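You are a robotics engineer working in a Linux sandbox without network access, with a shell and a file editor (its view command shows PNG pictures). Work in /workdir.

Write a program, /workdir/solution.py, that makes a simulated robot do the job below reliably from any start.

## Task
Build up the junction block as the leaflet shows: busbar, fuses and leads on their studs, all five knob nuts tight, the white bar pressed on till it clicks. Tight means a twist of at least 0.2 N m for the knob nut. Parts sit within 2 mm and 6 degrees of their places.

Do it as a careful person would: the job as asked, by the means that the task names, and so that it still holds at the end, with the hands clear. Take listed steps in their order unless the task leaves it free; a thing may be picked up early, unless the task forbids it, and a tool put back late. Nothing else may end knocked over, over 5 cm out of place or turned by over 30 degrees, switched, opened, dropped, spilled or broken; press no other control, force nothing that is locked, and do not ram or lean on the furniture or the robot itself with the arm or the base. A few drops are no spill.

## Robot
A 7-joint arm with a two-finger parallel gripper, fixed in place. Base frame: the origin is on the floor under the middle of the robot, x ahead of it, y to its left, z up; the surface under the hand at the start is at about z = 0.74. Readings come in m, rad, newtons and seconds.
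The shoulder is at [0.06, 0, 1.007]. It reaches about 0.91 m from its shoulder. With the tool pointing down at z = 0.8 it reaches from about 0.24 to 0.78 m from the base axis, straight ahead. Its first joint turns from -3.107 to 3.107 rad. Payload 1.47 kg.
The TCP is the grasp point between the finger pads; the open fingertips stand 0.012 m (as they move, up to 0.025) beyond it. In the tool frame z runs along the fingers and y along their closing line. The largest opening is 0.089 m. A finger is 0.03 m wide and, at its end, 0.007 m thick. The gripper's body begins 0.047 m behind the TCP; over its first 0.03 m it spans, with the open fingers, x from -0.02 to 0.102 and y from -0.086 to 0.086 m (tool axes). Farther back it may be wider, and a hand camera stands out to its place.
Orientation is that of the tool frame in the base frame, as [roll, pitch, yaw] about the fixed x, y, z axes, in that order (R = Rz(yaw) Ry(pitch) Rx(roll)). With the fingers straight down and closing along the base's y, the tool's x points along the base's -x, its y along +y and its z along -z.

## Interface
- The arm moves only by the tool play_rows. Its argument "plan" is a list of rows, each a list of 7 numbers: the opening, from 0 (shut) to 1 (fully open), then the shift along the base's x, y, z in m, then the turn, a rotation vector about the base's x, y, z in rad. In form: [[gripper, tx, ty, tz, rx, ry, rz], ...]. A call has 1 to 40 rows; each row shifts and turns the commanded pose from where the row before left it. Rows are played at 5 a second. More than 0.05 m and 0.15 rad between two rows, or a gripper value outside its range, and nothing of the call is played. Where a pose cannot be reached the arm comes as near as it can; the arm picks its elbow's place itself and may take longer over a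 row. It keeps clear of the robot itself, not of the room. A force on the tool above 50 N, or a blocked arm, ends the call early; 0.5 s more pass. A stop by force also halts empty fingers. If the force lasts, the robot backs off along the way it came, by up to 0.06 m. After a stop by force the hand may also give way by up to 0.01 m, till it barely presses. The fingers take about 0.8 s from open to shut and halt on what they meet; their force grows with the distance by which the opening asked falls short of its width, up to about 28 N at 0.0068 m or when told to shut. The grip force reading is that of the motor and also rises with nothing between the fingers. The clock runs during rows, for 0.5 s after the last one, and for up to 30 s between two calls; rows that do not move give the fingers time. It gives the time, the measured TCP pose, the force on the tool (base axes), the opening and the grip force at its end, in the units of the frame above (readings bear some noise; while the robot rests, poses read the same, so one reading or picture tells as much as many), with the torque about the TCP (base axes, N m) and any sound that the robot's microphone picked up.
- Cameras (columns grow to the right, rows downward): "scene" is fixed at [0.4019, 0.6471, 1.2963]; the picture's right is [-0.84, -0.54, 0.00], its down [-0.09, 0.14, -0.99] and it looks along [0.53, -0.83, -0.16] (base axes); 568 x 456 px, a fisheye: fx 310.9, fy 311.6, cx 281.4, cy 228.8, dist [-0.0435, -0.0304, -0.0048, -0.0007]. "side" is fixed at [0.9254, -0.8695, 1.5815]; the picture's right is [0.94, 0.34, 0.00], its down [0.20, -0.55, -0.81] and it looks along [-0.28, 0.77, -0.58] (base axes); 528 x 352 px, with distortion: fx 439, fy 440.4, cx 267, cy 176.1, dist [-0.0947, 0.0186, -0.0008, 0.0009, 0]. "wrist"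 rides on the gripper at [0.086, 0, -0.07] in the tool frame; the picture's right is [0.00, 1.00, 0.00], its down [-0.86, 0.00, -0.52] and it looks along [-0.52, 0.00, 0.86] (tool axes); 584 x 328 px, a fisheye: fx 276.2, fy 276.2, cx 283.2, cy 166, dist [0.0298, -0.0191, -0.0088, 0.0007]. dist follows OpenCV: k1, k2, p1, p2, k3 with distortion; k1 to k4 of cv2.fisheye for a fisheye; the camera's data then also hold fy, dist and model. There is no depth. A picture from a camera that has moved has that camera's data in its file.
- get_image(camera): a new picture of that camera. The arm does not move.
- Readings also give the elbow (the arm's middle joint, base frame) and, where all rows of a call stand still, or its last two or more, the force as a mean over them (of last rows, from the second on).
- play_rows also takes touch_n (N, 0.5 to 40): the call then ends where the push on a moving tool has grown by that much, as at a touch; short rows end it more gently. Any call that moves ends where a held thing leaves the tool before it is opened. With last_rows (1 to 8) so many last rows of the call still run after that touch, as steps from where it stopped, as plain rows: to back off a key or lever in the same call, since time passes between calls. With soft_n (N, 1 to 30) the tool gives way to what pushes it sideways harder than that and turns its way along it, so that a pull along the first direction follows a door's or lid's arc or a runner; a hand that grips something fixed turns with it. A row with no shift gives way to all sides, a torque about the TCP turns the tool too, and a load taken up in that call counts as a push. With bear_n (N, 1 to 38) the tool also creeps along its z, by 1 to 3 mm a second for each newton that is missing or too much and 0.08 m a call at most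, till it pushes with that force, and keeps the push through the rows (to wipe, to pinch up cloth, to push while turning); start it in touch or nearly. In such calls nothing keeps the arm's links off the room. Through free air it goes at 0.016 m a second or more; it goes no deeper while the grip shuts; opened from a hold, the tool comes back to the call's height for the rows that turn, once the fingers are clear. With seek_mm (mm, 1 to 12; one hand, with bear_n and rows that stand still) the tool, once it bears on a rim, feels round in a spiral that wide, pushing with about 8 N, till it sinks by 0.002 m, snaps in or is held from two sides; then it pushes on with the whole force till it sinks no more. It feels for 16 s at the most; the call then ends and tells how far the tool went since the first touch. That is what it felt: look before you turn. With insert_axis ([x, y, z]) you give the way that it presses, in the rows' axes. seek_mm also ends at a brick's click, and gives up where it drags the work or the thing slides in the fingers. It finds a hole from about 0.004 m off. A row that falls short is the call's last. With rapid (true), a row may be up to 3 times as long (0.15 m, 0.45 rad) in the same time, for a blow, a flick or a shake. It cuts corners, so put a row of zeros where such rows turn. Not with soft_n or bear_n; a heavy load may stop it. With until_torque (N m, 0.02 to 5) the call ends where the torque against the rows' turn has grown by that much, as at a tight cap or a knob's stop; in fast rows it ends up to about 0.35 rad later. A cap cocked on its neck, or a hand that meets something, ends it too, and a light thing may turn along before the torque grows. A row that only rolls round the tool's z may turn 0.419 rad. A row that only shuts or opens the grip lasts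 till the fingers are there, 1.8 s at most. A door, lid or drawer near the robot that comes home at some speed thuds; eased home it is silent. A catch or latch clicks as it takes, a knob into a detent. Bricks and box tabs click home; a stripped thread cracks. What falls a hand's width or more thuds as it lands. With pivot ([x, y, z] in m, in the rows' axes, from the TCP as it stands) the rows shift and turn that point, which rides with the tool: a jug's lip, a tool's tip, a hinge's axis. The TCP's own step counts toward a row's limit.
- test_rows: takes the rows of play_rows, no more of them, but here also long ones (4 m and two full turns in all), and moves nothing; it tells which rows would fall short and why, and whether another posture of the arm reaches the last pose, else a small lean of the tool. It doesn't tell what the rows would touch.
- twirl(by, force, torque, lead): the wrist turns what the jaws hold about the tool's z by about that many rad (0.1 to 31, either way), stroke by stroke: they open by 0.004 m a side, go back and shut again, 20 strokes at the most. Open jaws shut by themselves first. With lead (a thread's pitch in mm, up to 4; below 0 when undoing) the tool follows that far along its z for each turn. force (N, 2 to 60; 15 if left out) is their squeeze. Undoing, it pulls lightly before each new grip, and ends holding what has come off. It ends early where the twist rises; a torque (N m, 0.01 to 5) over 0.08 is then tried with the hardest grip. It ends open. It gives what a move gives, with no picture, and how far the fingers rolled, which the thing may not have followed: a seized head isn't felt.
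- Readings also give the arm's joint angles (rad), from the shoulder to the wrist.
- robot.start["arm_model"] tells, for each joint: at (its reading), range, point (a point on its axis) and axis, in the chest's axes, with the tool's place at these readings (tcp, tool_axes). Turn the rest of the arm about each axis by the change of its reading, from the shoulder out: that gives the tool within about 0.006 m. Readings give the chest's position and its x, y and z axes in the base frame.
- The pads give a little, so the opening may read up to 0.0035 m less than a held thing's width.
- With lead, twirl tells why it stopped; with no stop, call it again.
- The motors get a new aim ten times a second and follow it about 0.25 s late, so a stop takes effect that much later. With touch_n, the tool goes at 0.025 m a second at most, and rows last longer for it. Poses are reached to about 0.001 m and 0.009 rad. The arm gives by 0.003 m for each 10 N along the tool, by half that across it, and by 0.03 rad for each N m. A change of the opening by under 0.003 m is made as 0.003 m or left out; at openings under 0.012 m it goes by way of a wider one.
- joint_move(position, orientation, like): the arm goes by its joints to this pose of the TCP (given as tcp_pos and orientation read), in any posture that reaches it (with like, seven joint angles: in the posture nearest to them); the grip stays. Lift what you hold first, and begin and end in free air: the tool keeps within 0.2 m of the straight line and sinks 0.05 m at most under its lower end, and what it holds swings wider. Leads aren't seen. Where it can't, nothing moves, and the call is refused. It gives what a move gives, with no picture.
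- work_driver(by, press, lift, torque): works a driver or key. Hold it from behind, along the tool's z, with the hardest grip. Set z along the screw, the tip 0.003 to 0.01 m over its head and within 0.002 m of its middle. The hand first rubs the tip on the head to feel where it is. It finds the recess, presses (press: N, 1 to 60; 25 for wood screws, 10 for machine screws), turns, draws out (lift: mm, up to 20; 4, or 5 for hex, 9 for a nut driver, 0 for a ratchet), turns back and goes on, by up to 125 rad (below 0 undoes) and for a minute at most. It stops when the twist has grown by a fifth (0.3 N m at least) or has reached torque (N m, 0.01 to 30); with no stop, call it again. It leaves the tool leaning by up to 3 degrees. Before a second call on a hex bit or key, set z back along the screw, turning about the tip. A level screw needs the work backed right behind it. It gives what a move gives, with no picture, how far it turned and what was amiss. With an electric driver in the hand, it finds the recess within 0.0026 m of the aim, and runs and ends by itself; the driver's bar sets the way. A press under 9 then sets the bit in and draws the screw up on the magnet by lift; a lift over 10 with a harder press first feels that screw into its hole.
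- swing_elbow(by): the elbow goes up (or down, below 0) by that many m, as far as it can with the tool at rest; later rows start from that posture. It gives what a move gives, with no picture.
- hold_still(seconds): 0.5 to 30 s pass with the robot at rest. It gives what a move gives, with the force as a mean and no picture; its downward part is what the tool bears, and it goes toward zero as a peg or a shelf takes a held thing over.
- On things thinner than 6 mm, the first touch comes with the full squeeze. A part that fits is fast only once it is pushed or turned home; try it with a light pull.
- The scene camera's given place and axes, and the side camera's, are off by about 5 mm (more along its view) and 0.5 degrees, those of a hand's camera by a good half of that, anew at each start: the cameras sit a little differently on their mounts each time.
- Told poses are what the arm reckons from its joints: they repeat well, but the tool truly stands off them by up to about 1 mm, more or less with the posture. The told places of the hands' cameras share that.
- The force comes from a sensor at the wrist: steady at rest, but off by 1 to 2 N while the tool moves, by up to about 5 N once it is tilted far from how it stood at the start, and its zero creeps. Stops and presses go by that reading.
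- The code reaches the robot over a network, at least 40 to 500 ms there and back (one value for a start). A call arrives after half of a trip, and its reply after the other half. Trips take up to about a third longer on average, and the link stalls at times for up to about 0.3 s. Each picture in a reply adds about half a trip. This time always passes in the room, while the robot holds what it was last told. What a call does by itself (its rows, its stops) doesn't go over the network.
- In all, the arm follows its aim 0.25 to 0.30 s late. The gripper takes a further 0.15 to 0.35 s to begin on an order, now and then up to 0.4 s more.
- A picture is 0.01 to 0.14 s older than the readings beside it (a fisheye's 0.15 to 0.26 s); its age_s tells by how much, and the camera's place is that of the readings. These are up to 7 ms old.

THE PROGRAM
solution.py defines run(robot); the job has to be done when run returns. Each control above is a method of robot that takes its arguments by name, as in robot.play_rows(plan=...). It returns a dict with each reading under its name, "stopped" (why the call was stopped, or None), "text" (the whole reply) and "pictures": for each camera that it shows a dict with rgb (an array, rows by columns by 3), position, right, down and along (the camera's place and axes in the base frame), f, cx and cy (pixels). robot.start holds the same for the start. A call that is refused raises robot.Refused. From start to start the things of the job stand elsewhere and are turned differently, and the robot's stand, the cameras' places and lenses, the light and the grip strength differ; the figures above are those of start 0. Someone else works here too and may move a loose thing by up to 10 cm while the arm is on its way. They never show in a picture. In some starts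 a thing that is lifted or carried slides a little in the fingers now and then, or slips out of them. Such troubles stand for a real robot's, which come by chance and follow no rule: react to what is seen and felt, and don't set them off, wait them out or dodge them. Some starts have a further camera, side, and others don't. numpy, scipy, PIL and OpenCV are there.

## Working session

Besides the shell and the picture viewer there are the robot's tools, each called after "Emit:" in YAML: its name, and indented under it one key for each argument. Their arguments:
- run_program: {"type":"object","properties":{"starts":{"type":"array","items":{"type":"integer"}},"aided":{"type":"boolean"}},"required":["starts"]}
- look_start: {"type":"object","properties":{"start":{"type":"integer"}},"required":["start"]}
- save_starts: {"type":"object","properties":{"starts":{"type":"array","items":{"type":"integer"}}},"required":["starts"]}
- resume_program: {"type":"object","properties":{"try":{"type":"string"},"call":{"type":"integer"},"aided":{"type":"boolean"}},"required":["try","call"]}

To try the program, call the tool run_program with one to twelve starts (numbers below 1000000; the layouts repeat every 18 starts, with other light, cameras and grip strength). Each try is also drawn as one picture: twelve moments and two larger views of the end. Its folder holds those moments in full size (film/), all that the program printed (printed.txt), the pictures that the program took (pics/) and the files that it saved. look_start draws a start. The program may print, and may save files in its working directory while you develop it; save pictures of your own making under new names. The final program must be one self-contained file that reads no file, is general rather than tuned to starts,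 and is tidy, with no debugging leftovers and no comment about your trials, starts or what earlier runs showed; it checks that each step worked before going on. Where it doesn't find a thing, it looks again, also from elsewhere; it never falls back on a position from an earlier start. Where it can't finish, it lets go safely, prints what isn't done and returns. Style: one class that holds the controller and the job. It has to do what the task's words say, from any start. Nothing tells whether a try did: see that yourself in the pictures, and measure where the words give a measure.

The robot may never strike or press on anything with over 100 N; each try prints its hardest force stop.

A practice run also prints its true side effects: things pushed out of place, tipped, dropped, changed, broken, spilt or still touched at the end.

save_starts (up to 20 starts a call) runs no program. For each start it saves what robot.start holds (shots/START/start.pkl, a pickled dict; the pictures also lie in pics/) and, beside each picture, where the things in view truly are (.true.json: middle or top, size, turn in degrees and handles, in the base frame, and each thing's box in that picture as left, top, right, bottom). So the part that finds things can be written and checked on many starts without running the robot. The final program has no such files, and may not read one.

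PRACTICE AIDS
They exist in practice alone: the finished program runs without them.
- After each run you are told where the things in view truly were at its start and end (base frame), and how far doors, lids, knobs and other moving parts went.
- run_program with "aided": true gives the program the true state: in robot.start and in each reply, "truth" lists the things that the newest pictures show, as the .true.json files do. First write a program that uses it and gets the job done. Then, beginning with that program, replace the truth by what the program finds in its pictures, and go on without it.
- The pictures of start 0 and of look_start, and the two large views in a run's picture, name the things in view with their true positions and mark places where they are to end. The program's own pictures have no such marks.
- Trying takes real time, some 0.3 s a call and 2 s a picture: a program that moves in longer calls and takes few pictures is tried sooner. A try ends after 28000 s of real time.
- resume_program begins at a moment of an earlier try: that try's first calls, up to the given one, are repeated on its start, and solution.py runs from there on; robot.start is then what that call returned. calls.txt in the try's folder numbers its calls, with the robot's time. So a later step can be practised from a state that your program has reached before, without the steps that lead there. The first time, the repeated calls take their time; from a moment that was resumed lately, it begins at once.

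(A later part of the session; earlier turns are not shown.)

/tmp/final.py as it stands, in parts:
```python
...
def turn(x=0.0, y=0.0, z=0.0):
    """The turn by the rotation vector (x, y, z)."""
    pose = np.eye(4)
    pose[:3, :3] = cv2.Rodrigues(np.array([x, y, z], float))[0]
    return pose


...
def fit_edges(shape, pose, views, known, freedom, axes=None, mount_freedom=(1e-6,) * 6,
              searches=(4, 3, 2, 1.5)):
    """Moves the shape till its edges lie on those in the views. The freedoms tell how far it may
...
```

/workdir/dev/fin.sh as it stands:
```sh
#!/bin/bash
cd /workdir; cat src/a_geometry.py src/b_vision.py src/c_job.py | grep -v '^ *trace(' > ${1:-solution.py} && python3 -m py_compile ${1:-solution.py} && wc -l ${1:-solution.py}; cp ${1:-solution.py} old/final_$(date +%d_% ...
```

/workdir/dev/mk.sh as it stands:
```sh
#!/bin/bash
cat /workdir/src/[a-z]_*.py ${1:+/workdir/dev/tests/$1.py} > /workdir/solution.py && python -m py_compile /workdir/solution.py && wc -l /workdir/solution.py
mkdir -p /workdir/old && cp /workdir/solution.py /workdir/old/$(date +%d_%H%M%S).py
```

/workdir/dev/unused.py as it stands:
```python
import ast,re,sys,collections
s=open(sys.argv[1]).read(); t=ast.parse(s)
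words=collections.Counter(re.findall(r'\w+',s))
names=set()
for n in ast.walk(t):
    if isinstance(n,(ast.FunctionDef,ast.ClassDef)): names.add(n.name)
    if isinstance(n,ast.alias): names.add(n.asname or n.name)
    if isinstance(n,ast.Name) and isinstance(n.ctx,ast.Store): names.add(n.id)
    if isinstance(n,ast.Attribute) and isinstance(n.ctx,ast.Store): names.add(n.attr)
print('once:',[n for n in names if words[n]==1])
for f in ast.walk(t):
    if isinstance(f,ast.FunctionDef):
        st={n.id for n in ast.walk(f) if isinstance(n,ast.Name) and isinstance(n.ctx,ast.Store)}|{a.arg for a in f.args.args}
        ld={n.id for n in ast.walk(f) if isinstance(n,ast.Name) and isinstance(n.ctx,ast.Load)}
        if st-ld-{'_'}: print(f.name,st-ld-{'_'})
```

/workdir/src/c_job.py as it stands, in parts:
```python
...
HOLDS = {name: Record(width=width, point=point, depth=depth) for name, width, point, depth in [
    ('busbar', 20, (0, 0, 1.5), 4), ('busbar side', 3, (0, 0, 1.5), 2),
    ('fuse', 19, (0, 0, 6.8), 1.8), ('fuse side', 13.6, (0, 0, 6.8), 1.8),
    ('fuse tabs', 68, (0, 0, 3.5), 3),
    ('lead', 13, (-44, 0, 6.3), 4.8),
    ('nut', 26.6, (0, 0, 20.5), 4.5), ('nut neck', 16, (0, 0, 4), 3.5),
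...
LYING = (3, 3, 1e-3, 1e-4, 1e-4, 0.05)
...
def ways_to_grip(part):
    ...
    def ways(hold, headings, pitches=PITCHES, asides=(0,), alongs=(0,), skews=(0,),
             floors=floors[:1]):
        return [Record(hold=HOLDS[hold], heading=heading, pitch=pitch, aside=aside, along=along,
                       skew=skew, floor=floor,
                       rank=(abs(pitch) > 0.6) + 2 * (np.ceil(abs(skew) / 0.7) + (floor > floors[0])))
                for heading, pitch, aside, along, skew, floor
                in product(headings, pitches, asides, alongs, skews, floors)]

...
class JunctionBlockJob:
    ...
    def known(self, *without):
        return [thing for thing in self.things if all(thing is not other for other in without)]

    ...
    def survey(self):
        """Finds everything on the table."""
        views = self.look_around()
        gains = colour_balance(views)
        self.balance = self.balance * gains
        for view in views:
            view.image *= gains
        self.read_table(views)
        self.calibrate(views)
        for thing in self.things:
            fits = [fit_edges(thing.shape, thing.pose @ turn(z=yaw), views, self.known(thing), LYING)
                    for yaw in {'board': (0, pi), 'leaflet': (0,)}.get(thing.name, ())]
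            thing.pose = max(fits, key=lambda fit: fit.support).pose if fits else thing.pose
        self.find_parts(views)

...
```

```bash
cd /workdir; cat src/c_job.py | sed -n 850,1260p
```

```text
        if 'lead' in part.name:
            part.grip = inv(self.tool) @ with_true_roll(self.tool @ part.grip, [view], [], 0.1)
        fit = self.fit_grip(view, GRIPPED)
        trace('reference', part, fit, self)
        part.grip = inv(self.tool) @ fit.pose

    def lift(self, part):
        """Lifts the held part, after drawing it out from under anything that hangs over it."""
        cloud, skin = self.cloud(), carried(self.aim @ part.grip, part.shape.skin)
        cloud = cloud[cloud[:, 2] > skin[:, 2].min() + 2]
        tree = cKDTree(cloud)

        def is_clear(x, y):
            moves = [*between(np.array([0, 0, 3]), np.array([x, y, 3]), 4),
                     *((x, y, z) for z in range(8, 40, 5))]
            return all(tree.query(skin + move, distance_upper_bound=2)[0].min() > 2
                       and clearance(shift(*move) @ self.aim, self.width, cloud) > 1
                       for move in moves)

        asides = [(0, 0), *ring(14, 12), *ring(28, 12)]
        x, y = next((aside for aside in asides if is_clear(*aside)), (0, 0))
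        if x or y:
            up = shift(z=3) @ self.aim
            self.play([up, *straight(up, shift(x, y) @ up, 5)])
            trace('aside', x, y, self)
        self.rise(35)

    def release(self):
        """Opens the jaws and draws them off."""
        if self.held:
            self.held.pose, self.held = self.tool @ self.held.grip, None
        self.set_opening(self.width + 8)
        back = self.aim @ shift(z=-15)
        goal = drawn_in(shift(z=42 + self.aim[2, 3] - back[2, 3]) @ back)
        self.glide(goal, straight(self.aim, back, 5) + straight(back, goal, 15))

    def is_shut_in(self, part):
        """Whether the part can be had now, but hardly once the block is built up."""
        return (norm(middle(part) - middle(self.block)) < 200 + part.shape.radius
                and not any(self.grasps(part, 2, later=True)) and any(self.grasps(part)))

    def free_patches(self, part, pitch):
        """Places on the table with room for the held part and the fingers, each with a heading for
        the hand, the handiest first. Points in the plane are complex numbers here."""
        attitude, skin = hand(0, pitch), part.shape.skin
        tips = list(product((-15, 15), (-self.width / 2 - 12, self.width / 2 + 12), [TIP]))
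        outline = carried(attitude, np.vstack([carried(part.grip, skin[::len(skin) // 30]), tips]))
        outline = (outline - carried(attitude @ part.grip, part.shape.middle)) @ (1, 1j, 0)
        azimuth, radius, roll = (axis.ravel() for axis in np.meshgrid(
            np.arange(-1.6, 1.6, 0.04), np.arange(380, 730, 20), np.arange(-2.5, 2.6, 0.25)))
        spots = SHOULDER[0] + radius * np.exp(1j * azimuth)
        points = spots[:, None] + np.exp(1j * (azimuth + roll))[:, None] * outline
        points = np.stack([points.real, points.imag, 0 * points.real], -1)
        local = carried(inv(self.table.pose), points)[..., :2]
        room = (self.table.shape.high[:2] - abs(local)).min((1, 2)) - 15
        tree, inside = cKDTree(self.cloud()[:, :2]), room > 8
        gaps = tree.query(points[inside, :, :2], distance_upper_bound=80)[0]
        room[inside] = np.minimum(room[inside], gaps.min(1))
        strain = abs(abs(roll) - 1.5) if abs(pitch) > 0.4 else abs(roll - arm_roll(self.aim) / 2)
        cost = (abs(spots - self.aim[:2, 3] @ (1, 1j)) + 10 * (60 - room).clip(0) + 60 * strain
                + 2 * (radius - 620).clip(0))
        return [(spots[i].real, spots[i].imag, azimuth[i] + roll[i])
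                for i in np.argsort(cost) if room[i] > 8]

    def set_down_poses(self, part):
        """The hand's poses that set the held part down where it can be taken up well."""
        pitch, cloud = resting_pitch(part), self.cloud()
        for lists, (x, y, heading) in product((1, 2, 0), self.free_patches(part, pitch)[:700]):
            pose = resting(part.shape, hand(heading, pitch) @ part.grip, x, y, self.table_z)
            tool = pose @ inv(part.grip)
            if (in_reach(tool) and self.headroom(tool, self.width) > 8
                    and clearance(tool, self.width + 10, cloud) > 6
                    and (not lists or any(self.grasps(moved(part, pose), lists, later=True)))):
                yield tool

    def put_down(self):
        """Sets the held part down on a free patch of the table."""
        for tool in islice(self.set_down_poses(self.held), 40):
            if self.travel(shift(z=40) @ tool, tool):
                short = self.lower(tool, 6, 3)
                trace('down', self.held, short, self)
                if short < 10:
                    return self.release()
                self.rise(35)
        raise RuntimeError('there is no room to set it down')

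    # ----------------------------------------------------------------------------------- nudging

    def touch(self, tool):
        """Lowers the fingertips onto a part that they should meet in that pose."""
        short = self.lower(tool, 5, 2.5)
        trace('wipe', short, self)
        if abs(short) > 4:
            raise RuntimeError('it was not felt where it was seen')

    def touch_poses(self, part, point, attitudes):
        """The hand's poses that set the shut fingertips on a point of the part alone."""
        cloud = self.cloud(part)
        tools = (shift(*point) @ attitude @ shift(15 * np.sign(attitude[2, 0].round(2)), 0, -TIP)
                 for attitude in attitudes)
        return [tool for tool in tools if in_reach(tool)
                and all(clearance(shift(z=z) @ tool, 0, cloud) > 2 for z in (0, 10, 20, 30))]

    def can_slide(self, part, move):
        """Whether the part has room for that level move."""
        cloud, skin = self.cloud(part), carried(part.pose, part.shape.skin)
        gaps = cKDTree(cloud[cloud[:, 2] > lowest(part) + 2]).query(
            skin + np.linspace(0, 1, 6)[:, None, None] * move, distance_upper_bound=6)[0].min(1)
        return gaps.min() >= min(gaps[0] - 0.5, 4)

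    def wipe(self, part, tools, move, follows=1.0):
        """Sets the fingertips on the part in one of the poses and draws them along, so that it
        follows by that share of the move; tells whether the hand had room for it."""
        cloud = self.cloud(part)
        tools = (tool for tool in tools if in_reach(shift(*move) @ tool) and all(
            clearance(shift(*share * move) @ tool, 0, cloud) > 2 for share in (1, 0.66, 0.33)))
        self.opening = 0
        for tool in islice(tools, 6):
            if self.travel(shift(z=30) @ tool, tool):
                self.touch(tool)
                self.play(straight(self.aim, shift(*move) @ self.aim, 1.5), still=2, bear_n=6)
                trace('wiped', (self.tool - tool)[:3, 3], self)
                self.aim, part.pose = self.tool, shift(*follows * move) @ part.pose
                self.rise(35)
                return True
        return False

    def roll_over(self, lead, listing):
        """Rolls a lead onto its ring's face; tells whether there was room for it."""
        heading = bearing(lead.pose[:, 0]) + pi / 2
        move = 2.3 * CABLE * listing * np.array([np.cos(heading), np.sin(heading), 0])
        point = carried(lead.pose, (lead.shape.low[0], 0, CABLE)) + (0, 0, CABLE) - move / 4
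        tools = self.touch_poses(lead, point, [hand(heading), hand(heading + pi)])
        return self.can_slide(lead, move / 2) and self.wipe(lead, tools, move, 0.5)

    def tip_over(self, bar, listing):
        """Tips the bar a quarter turn toward upright: one pad is set on the edge of its top, drawn
        outward and pushed down. Tells whether there was room for it."""
        heading = bearing(bar.pose[:, 0]) + pi * (listing < 0)
        frame = shift(*middle(bar)[:2], lowest(bar)) @ turn(z=heading)
        _, half, height = carried(inv(frame) @ bar.pose, bar.shape.corners).max(0)
        steps = [shift(*frame[:3, :3] @ (0, y, z)) for y, z in ((0, -1), (8.5, -2.5), (10.5, -11))]
        self.opening, cloud = 40, self.cloud(bar)
        if box_distance(carried(inv(bar.pose), cloud), bar.shape.low, bar.shape.high) < 7:
            return False
        for attitude in (hand(0), hand(pi)):
            tool = frame @ shift(0, half - 4.5 - self.opening / 2, height + TIP) @ attitude
            if all(in_reach(step @ tool) and clearance(step @ tool, self.opening, cloud) > 2
                   for step in steps) and self.travel(shift(z=30) @ tool, tool):
                self.touch(tool)
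                a, b, c = (step @ self.aim for step in steps)
                self.play([a, *straight(a, b, 1.5), *straight(b, c, 1.5)], still=1, touch_n=20)
                # Half of the turn is taken as done; the next look tells on which face it lies.
                bar.pose = about(middle(bar), turn(*-pi / 4 * frame[:3, 0])) @ bar.pose
                self.rise(40)
                return True
        return False

    def turn_over(self, part):
        """Turns a lead or a bar that lies on its side or back; tells whether it did."""
        means = {'lead': self.roll_over, 'bar': self.tip_over,
                 'busbar': self.tip_over}.get(part.name.split()[-1])
        listing = list_angle(part.pose)
        return bool(means and abs(listing) > 0.6 and lowest(part) < self.table_z + 3
                    and means(part, listing))

    def drag_out(self, part):
        """Drags the part toward where it can be gripped, if there is such a place near by."""
        skin = carried(part.pose, part.shape.skin)
        top = skin[skin[:, 2] > skin[:, 2].max() - 1]
        spots = [top.mean(0), *skin[::len(skin) // 6]]
        points = top[list({norm(top - spot, axis=1).argmin() for spot in spots})]
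        attitudes = [hand(bearing(middle(part) - SHOULDER) + roll, pitch)
                     for pitch in PITCHES for roll in np.arange(-2.4, 2.5, 0.3)]
        tools = [tool for point in sorted(points, key=lambda point: norm(point - spots[0]))
                 for tool in self.touch_poses(part, point, attitudes)]
        for length, (x, y) in product((25, 50, 90, 12) if tools else (), ring(1, 12)):
            move = carried(turn(z=bearing(part.pose[:, 0])), (length * x, length * y, 0))
            there = moved(part, shift(*move) @ part.pose)
            if (self.can_slide(part, move) and any(self.grasps(there, 3))
                    and self.wipe(part, tools, move)):
                return

    # -------------------------------------------------------------------------------- assembling

    def seat_poses(self, part, place):
        """The hand's poses that bring the held part to its place, the best first."""
        is_nut, cloud = part.name == 'nut', self.cloud()
        if is_nut and (abs(carried(part.grip, HOLDS['nut'].point)[0]) > 1.5
                       or part.grip[2, 2] > -np.cos(0.05)):
            return []
        tools = [place @ pose for pose in spun(inv(part.grip), part.kind.turns)]
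        tools = [leaned_in(tool, place[:3, 3], part.kind.hover + 12) for tool in tools
                 if tilt(tool) > pi - 0.2 and norm(overreach(tool)) < 8]
        # For a nut the wrist starts wound up, with a whole stroke before it.
        tools = sorted(filter(in_reach, tools), key=lambda tool: abs(arm_roll(tool) - 2.5 * is_nut))
        return [tool for tool in tools[:3]
                if clearance(shift(z=3.5) @ tool, self.width + 6, cloud) > 0.5]

    def thread_on(self, part, place):
        """Lowers the held part onto its studs or pins; tells whether it went on."""
        hover, rest, block = part.kind.hover, part.kind.rest, self.block
        tools = self.seat_poses(part, place)
        if not any(self.travel(shift(z=hover) @ tool, tool) for tool in tools):
            return False
        for nudge in NUDGES if part.name == 'nut' else NUDGES[:2]:
            view = self.look()
            self.check_grip(view)
            part.pose = self.tool @ part.grip
            seen = fit_edges(block.shape, block.pose, [view], self.known(block), SETTLED,
                             searches=(2, 1.5))
            target = seen.pose @ inv(block.pose) @ place @ shift(*nudge)
            tool = min(self.seat_poses(part, target), key=lambda tool: norm(tool - self.aim),
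                       default=None)
            if tool is None or norm(rotation_vector(tool @ inv(self.aim))) > 0.5:
                return False
            self.play(straight(self.aim, shift(z=hover - 2) @ tool, 10))
            short = self.lower(tool, 2, 3)
            trace('thread', part, short, seen, target, self)
            if short > rest and part.name != 'nut':
                self.play([], still=6, bear_n=3, seek_mm=3)
                self.aim, short = self.tool, self.tool[2, 3] - tool[2, 3]
                trace('thread', part, short, seen, target, self)
            if short < rest and (part.name != 'nut' or self.start_thread()):
                part.pose = self.aim @ part.grip
                return True
            self.glide(shift(z=hover) @ tool)
        return False

    def start_thread(self):
        """Turns the nut onto its stud and tries with a light pull whether the thread has taken."""
        start = self.aim
        free = self.play(stroke(start, STROKE), bear_n=4, until_torque=0.15)
        self.bear(1, 2)
        turned = self.aim
        fast = not self.play(straight(turned, shift(z=4) @ turned, 1), touch_n=3)
        trace('start', free, fast, (self.tool - start)[2, 3], (turned - start)[2, 3], self)
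        if 'left the tool' in (self.reply['stopped'] or ''):
            raise RuntimeError('it slipped out of the jaws')
        self.aim = shift(z=self.tool[2, 3] - turned[2, 3]) @ turned
        if fast and free:
            return True
        self.play(stroke(self.aim, -((arm_roll(start) - arm_roll(turned)) % (2 * pi))))
        return False

    def run_down(self, nut, place):
        """Runs the started nut down its stud in long strokes."""
        left = nut.pose[2, 3] - place[2, 3]
        end = self.aim @ shift(*carried(nut.grip, HOLDS['nut'].point)[:2])
        self.held = None
        while left > 1.6:
            self.set_opening(self.width + 8)
            self.glide(end)
            self.play([end @ turn(z=-share * STROKE) for share in np.arange(1, 13) / 12])
            self.set_opening(0)
            if abs(self.width - HOLDS['nut'].width) > 2.5:
                raise RuntimeError('it came off its stud')
            turned = self.play(stroke(self.aim, STROKE), until_torque=0.15)
            trace('stroke', left, turned, place, self)
            if not turned:
                break
            end, left = self.aim, left - STROKE / (2 * pi) * THREAD

    def tighten(self):
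        """Turns the nut between the jaws till it is tight."""
        self.held = None
        for _ in range(5):
            self.note(self.robot.twirl(by=12, force=15, lead=THREAD, torque=TIGHT))
            self.aim, self.opening = self.tool, self.width
            trace('twirl', self.block.pose @ self.to_do[0][1], self)
            if 'torque asked for' in self.reply['text']:
                return self.rise(40)
        raise RuntimeError('it did not come tight')

    def press_home(self, bar, place):
        """Lets go of the bar on its pins and presses it down with shut fingers till it clicks."""
        self.release()
        self.set_opening(0)
        for along, force in ((0, 31), (0, 38), (-55, 34), (55, 34)):
            point = place @ shift(along, 0, bar.shape.high[2] + TIP)
            tool = min(point @ hand(0), point @ hand(pi), key=lambda tool: norm(tool - self.aim))
            self.glide(shift(z=15) @ tool)
            self.lower(tool, 4, 4)
            self.bear(force, 9)
            trace('press', force, self.heard, tool, self)
            if 'snap' in self.heard or 'click' in self.heard:
                self.rise(20)
                return self.set_opening(40)
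        bar.pose = place @ half_turn(bar.shape, (1, 0, 0))
        raise RuntimeError('it did not click, so it is taken to lie upside down')

    def is_seated(self, part, place):
        """Looks whether the part sits in its place."""
        view, known = self.look(), self.scenery(part)
        fit = fit_edges(part.shape, place, [view], known[1:], LYING)
        error = inv(place) @ fit.pose
        trace('seated', part, fit, match(part.shape, [fit.pose], 1, 1, [view], known), error, self)
        return (fit.support > 0.15 and rightness(part.shape, fit.pose, [view], known) > 0.65
                and norm(error[:3, 3]) < 3
                and (part.name == 'nut' or abs(bearing(error[:, 0])) < 0.05))

    def next_part(self, name, place):
        """The loose part to take next for the step: a nut left on its stud, a part that would get
        shut in, or else the nearest of that name. None if there is none."""
        def trouble(part):
            return (norm(middle(part) - self.block.pose[:3, 3]) + 300 * (tilt(part.pose) > 2)
                    + 1000 * (part.setbacks // 3))

        wanted = {later for later, _ in self.to_do}
        loose = [thing for thing in self.things if thing.name in wanted and not thing.done]
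        parts = ([part for part in loose if is_on_stud(part, place)]
                 or [part for part in loose if part.setbacks < 3 and self.is_shut_in(part)]
                 or [part for part in loose if part.name == name])
        return min(parts, key=trouble, default=None)

    def attempt(self, part, name, place):
        """Works on the part for the step of that name; tells whether the step is then done."""
        self.locate(part)
        if self.turn_over(part):
            return False
        self.take_hold(part)
        if not is_on_stud(part, place):
            self.lift(part)
            if part.name != name or not self.thread_on(part, place):
                self.put_down()
                return False
            if name == 'nut':
                self.run_down(part, place)
        if name == 'nut':
            self.tighten()
        elif name == 'bar':
            self.press_home(part, place)
        else:
            self.release()
        if not self.is_seated(part, place):
            raise RuntimeError('it does not sit in its place')
        part.pose, part.done = place, True
        return True

    def install(self, name, seat):
        """Puts one part in its place."""
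        place, part, setback, searches = self.block.pose @ seat, None, None, 0
        for _ in range(20):
            try:
                if setback:
                    self.let_go()
                    setback = None
                self.unwind()
                part = self.next_part(name, place)
                if part:
                    if self.attempt(part, name, place):
                        return
                elif searches < 4:
                    searches += 1
                    self.find_parts(self.look_around() if searches % 2 else self.look_over_block())
                else:
                    setback = 'it was not found'
                    break
            except (RuntimeError, self.robot.Refused) as error:
                setback = error
                if part:
                    part.setbacks += 1
                print(f'{part.name if part else name}: {error}')
        raise RuntimeError(f'{name}: {setback or "it could not be brought onto its place"}')

    def let_go(self):
        """Frees the hand after a setback."""
        part = self.held
        if part and self.width < 1.2:       # it has slipped out, and is sought below the hand
            pose = self.tool @ part.grip
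            x, y, _ = carried(pose, part.shape.middle)
            part.pose, self.held = resting(part.shape, pose, x, y, self.table_z), None
        if self.held:
            self.rise(20)
            self.put_down()
        elif self.tool[2, 3] < self.table_z + 160:
            self.release()

    def withdraw(self):
        """Leaves the hand empty and clear of the work."""
        if self.held or self.opening == 0:
            try:
                self.let_go()
            except (RuntimeError, self.robot.Refused):
                if self.held:
                    self.lower(self.aim, self.aim[2, 3] - self.table_z, 3)
                self.set_opening(self.width + 8)
        self.play(straight(self.aim, shift(z=60) @ self.aim, 30))

    def run(self):
        try:
            self.take_stock()
            while self.to_do:
                self.install(*self.to_do[0])
                self.to_do.pop(0)
        except Exception as error:      # whatever went wrong, the hand has to be left safe
            trace('error', traceback.format_exc(), self)
            print(f'Stopped: {error}. Not done:', ', '.join(name for name, _ in self.to_do))
        else:
            print('The junction block is built up.')
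        self.withdraw()


def run(robot):
    JunctionBlockJob(robot).run()
```

```bash
cd /workdir; python3 - <<'EOF'
p='src/c_job.py'
s=open(p).read()
old="""        return [Record(hold=HOLDS[hold], heading=heading, pitch=pitch, aside=aside, along=along,
                       skew=skew, floor=floor,
                       rank=(abs(pitch) > 0.6) + 2 * (np.ceil(abs(skew) / 0.7) + (floor > floors[0])))
"""
new="""        return [Record(hold=HOLDS[hold], heading=heading, pitch=pitch, aside=aside, along=along,
                       skew=skew, floor=floor, rank=(abs(pitch) > 0.6) + 2 * (floor > floors[0])
                       + 2 * np.ceil(abs(skew) / 0.7))
"""
assert old in s
s=s.replace(old,new)
old="""        for thing in self.things:
            fits = [fit_edges(thing.shape, thing.pose @ turn(z=yaw), views, self.known(thing), LYING)
                    for yaw in {'board': (0, pi), 'leaflet': (0,)}.get(thing.name, ())]
"""
new="""        for thing in self.things:
            others = self.known(thing)
            fits = [fit_edges(thing.shape, thing.pose @ turn(z=yaw), views, others, LYING)
                    for yaw in {'board': (0, pi), 'leaflet': (0,)}.get(thing.name, ())]
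"""
assert old in s
s=s.replace(old,new)
open(p,'w').write(s)
EOF
dev/fin.sh /tmp/final.py; awk 'length>100' /tmp/final.py; python3 dev/unused.py /tmp/final.py; dev/mk.sh; cat dev/mock.py | head -80
```

```text
1809 /tmp/final.py
once: ['__init__']
1922 /workdir/solution.py
"""Kinematic stand-in: perfect sight, no physics. Finds planning dead ends."""
import sys; sys.path.insert(0,'/workdir/dev')
from lib import *
import copy
sol.trace=lambda *a:None
sol.fit_edges=lambda shape,pose,*a,**k: Record(pose=pose,mount=np.eye(4),support=1.)
sol.with_true_roll=lambda pose,*a: pose
sol.match=lambda shape,poses,*a,**k:[Record(pose=poses[0],right=1,news=1,score=1)]
BARE=model(leaflet_model('any').solids,6.).skin
class Rob:
    Refused=type('Refused',(Exception,),{})
    def test_rows(s,plan): 
        assert len(plan)<=40,len(plan)
        return {}
class Mock(JunctionBlockJob):
    def __init__(s,table,things,rng,drop=0.):
        s.robot=Rob(); s.tool=s.aim=arm_pose(0,440,1070,0,0,0); s.width=s.opening=FULL_OPENING
        s.reply={'joint angles':[0]*7,'stopped':None,'text':''}; s.mount=np.eye(4)
        st=pickle.load(open('/workdir/shots/0/start.pkl','rb')); s.camera_on_tool=JunctionBlockJob(Record(start=st)).camera_on_tool
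        s.table_z=740.; s.table=table; s.things=[]; s.held=None; s.rounds=0; s.to_do=list(STEPS); s.rng=rng; s.events=[]; s.drop=drop; s.target=None; s.near={}; s.rows_n=0; s.picks=0
        for t in things:
            a=s.add(t.name,leaflet_model('any') if t.name=='leaflet' else SHAPES.get(t.name,t.shape),t.pose.copy())
            if t.name=='block': s.block=a
    def look(s): return None
    def check_grip(s,v): pass
    def fit_grip(s,view,fr,move=None): return Record(pose=s.tool@s.held.grip,support=1)
    def identify(s,part,views):
        s.target=part
        if len(views)<2: s.events.append(f'{part.name}: {len(views)} views')
        return True
    def play(s,poses,still=0,**o):
        cloud={n:np.vstack([carried(t.pose,BARE if t.name=='leaflet' else t.shape.skin) for t in s.known(s.held,s.target) if (t.name=='leaflet')==(n=='leaflet') and t.name!='board']) for n in ('leaflet','rest')}
        for p in poses:
            s.rows_n+=1
            r=s.rows([s.aim,p])[0]; assert norm(r[1:4])<=0.05 and (norm(r[4:])<=0.15 or (norm(r[4:])<=0.419 and abs(np.dot(r[4:],p[:3,2]))/norm(r[4:])>.999)),r
            if norm(wrist(p)-SHOULDER)>647.3: s.reply['text']='out of reach'; s.tool=s.aim; s.events.append('out of reach'); return False
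            s.aim=s.tool=p
            for n,c in cloud.items():
                if n=='leaflet' or s.rows_n%3==0:
                    g=clearance(p,max(s.opening,s.width),c)
                    if g<s.near.get(n,(99,))[0]: s.near[n]=(round(float(g),1),s.to_do[0][0] if s.to_do else '',sys._getframe(1).f_code.co_name,sys._getframe(2).f_code.co_name)
        s.reply['text']=''
        if s.opening>0 or not s.held and sys._getframe(1).f_code.co_name=='glide': s.width=s.opening
        return True
    def lower(s,goal,beyond,touch): return JunctionBlockJob.lower(s,goal,0,touch)
    def grasps(s,part,lists=None,later=False):
        for g in JunctionBlockJob.grasps(s,part,lists,later):
            if lists is None: s.last=g
            yield g
    def set_opening(s,o):
        s.opening=min(o,FULL_OPENING); s.width=s.opening or getattr(s,'last',Record(width=0)).width
    def turn_over(s,part):
        if not JunctionBlockJob.turn_over(s,part): return False
        s.events.append('roll'); part.pose=resting(part.shape,turn(z=bearing(part.pose[:,0])),*middle(part)[:2],740); return True
    def drag_out(s,part):
        p=part.pose; JunctionBlockJob.drag_out(s,part); s.events.append(f'drag {part.name} {norm(p-part.pose):.0f}')
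    def bear(s,f,r): s.heard="snap"
    def start_thread(s):
        a=s.aim; assert s.play(stroke(a,STROKE)); return True
    def tighten(s): pass
    def run_down(s,nut,place):
        s.held=None; s.set_opening(40); a=shift(z=place[2,3]-(s.aim@nut.grip)[2,3])@s.aim
        s.play([a]+[a@turn(z=-k*STROKE/12) for k in range(1,13)]); nut.pose=place; s.rise(40)
    def press_home(s,part,place):
        JunctionBlockJob.press_home(s,part,place)
    def is_seated(s,part,place): return True
    def take_hold(s,part):
        s.picks+=1; JunctionBlockJob.take_hold(s,part)
        if s.rng.random()<s.drop:
            s.rise(35); s.held=None; s.width=0; s.scatter(part,True); raise RuntimeError('dropped')
    def scatter(s,part,tumble):
        cloud=s.cloud(part)
        for k in range(200):
            c=middle(part)[:2]+s.rng.uniform(-70,70,2)
            if part.name=='nut': att=turn(y=s.rng.choice([0,pi,1.23]))
            else: att=turn(x=s.rng.choice(part.kind.lists) if tumble else 0)
            pose=resting(part.shape,turn(z=s.rng.uniform(0,2*pi))@att,*c,740)
            sk=carried(pose,part.shape.skin)[::5]
            from scipy.spatial import cKDTree
            if cKDTree(cloud[:,:2]).query(sk[:,:2])[0].min()>2 and norm(c-SHOULDER[:2])<840 and (abs(carried(inv(s.table.pose),sk))[:,:2]<s.table.shape.high[:2]).all(): part.pose=pose; return
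```

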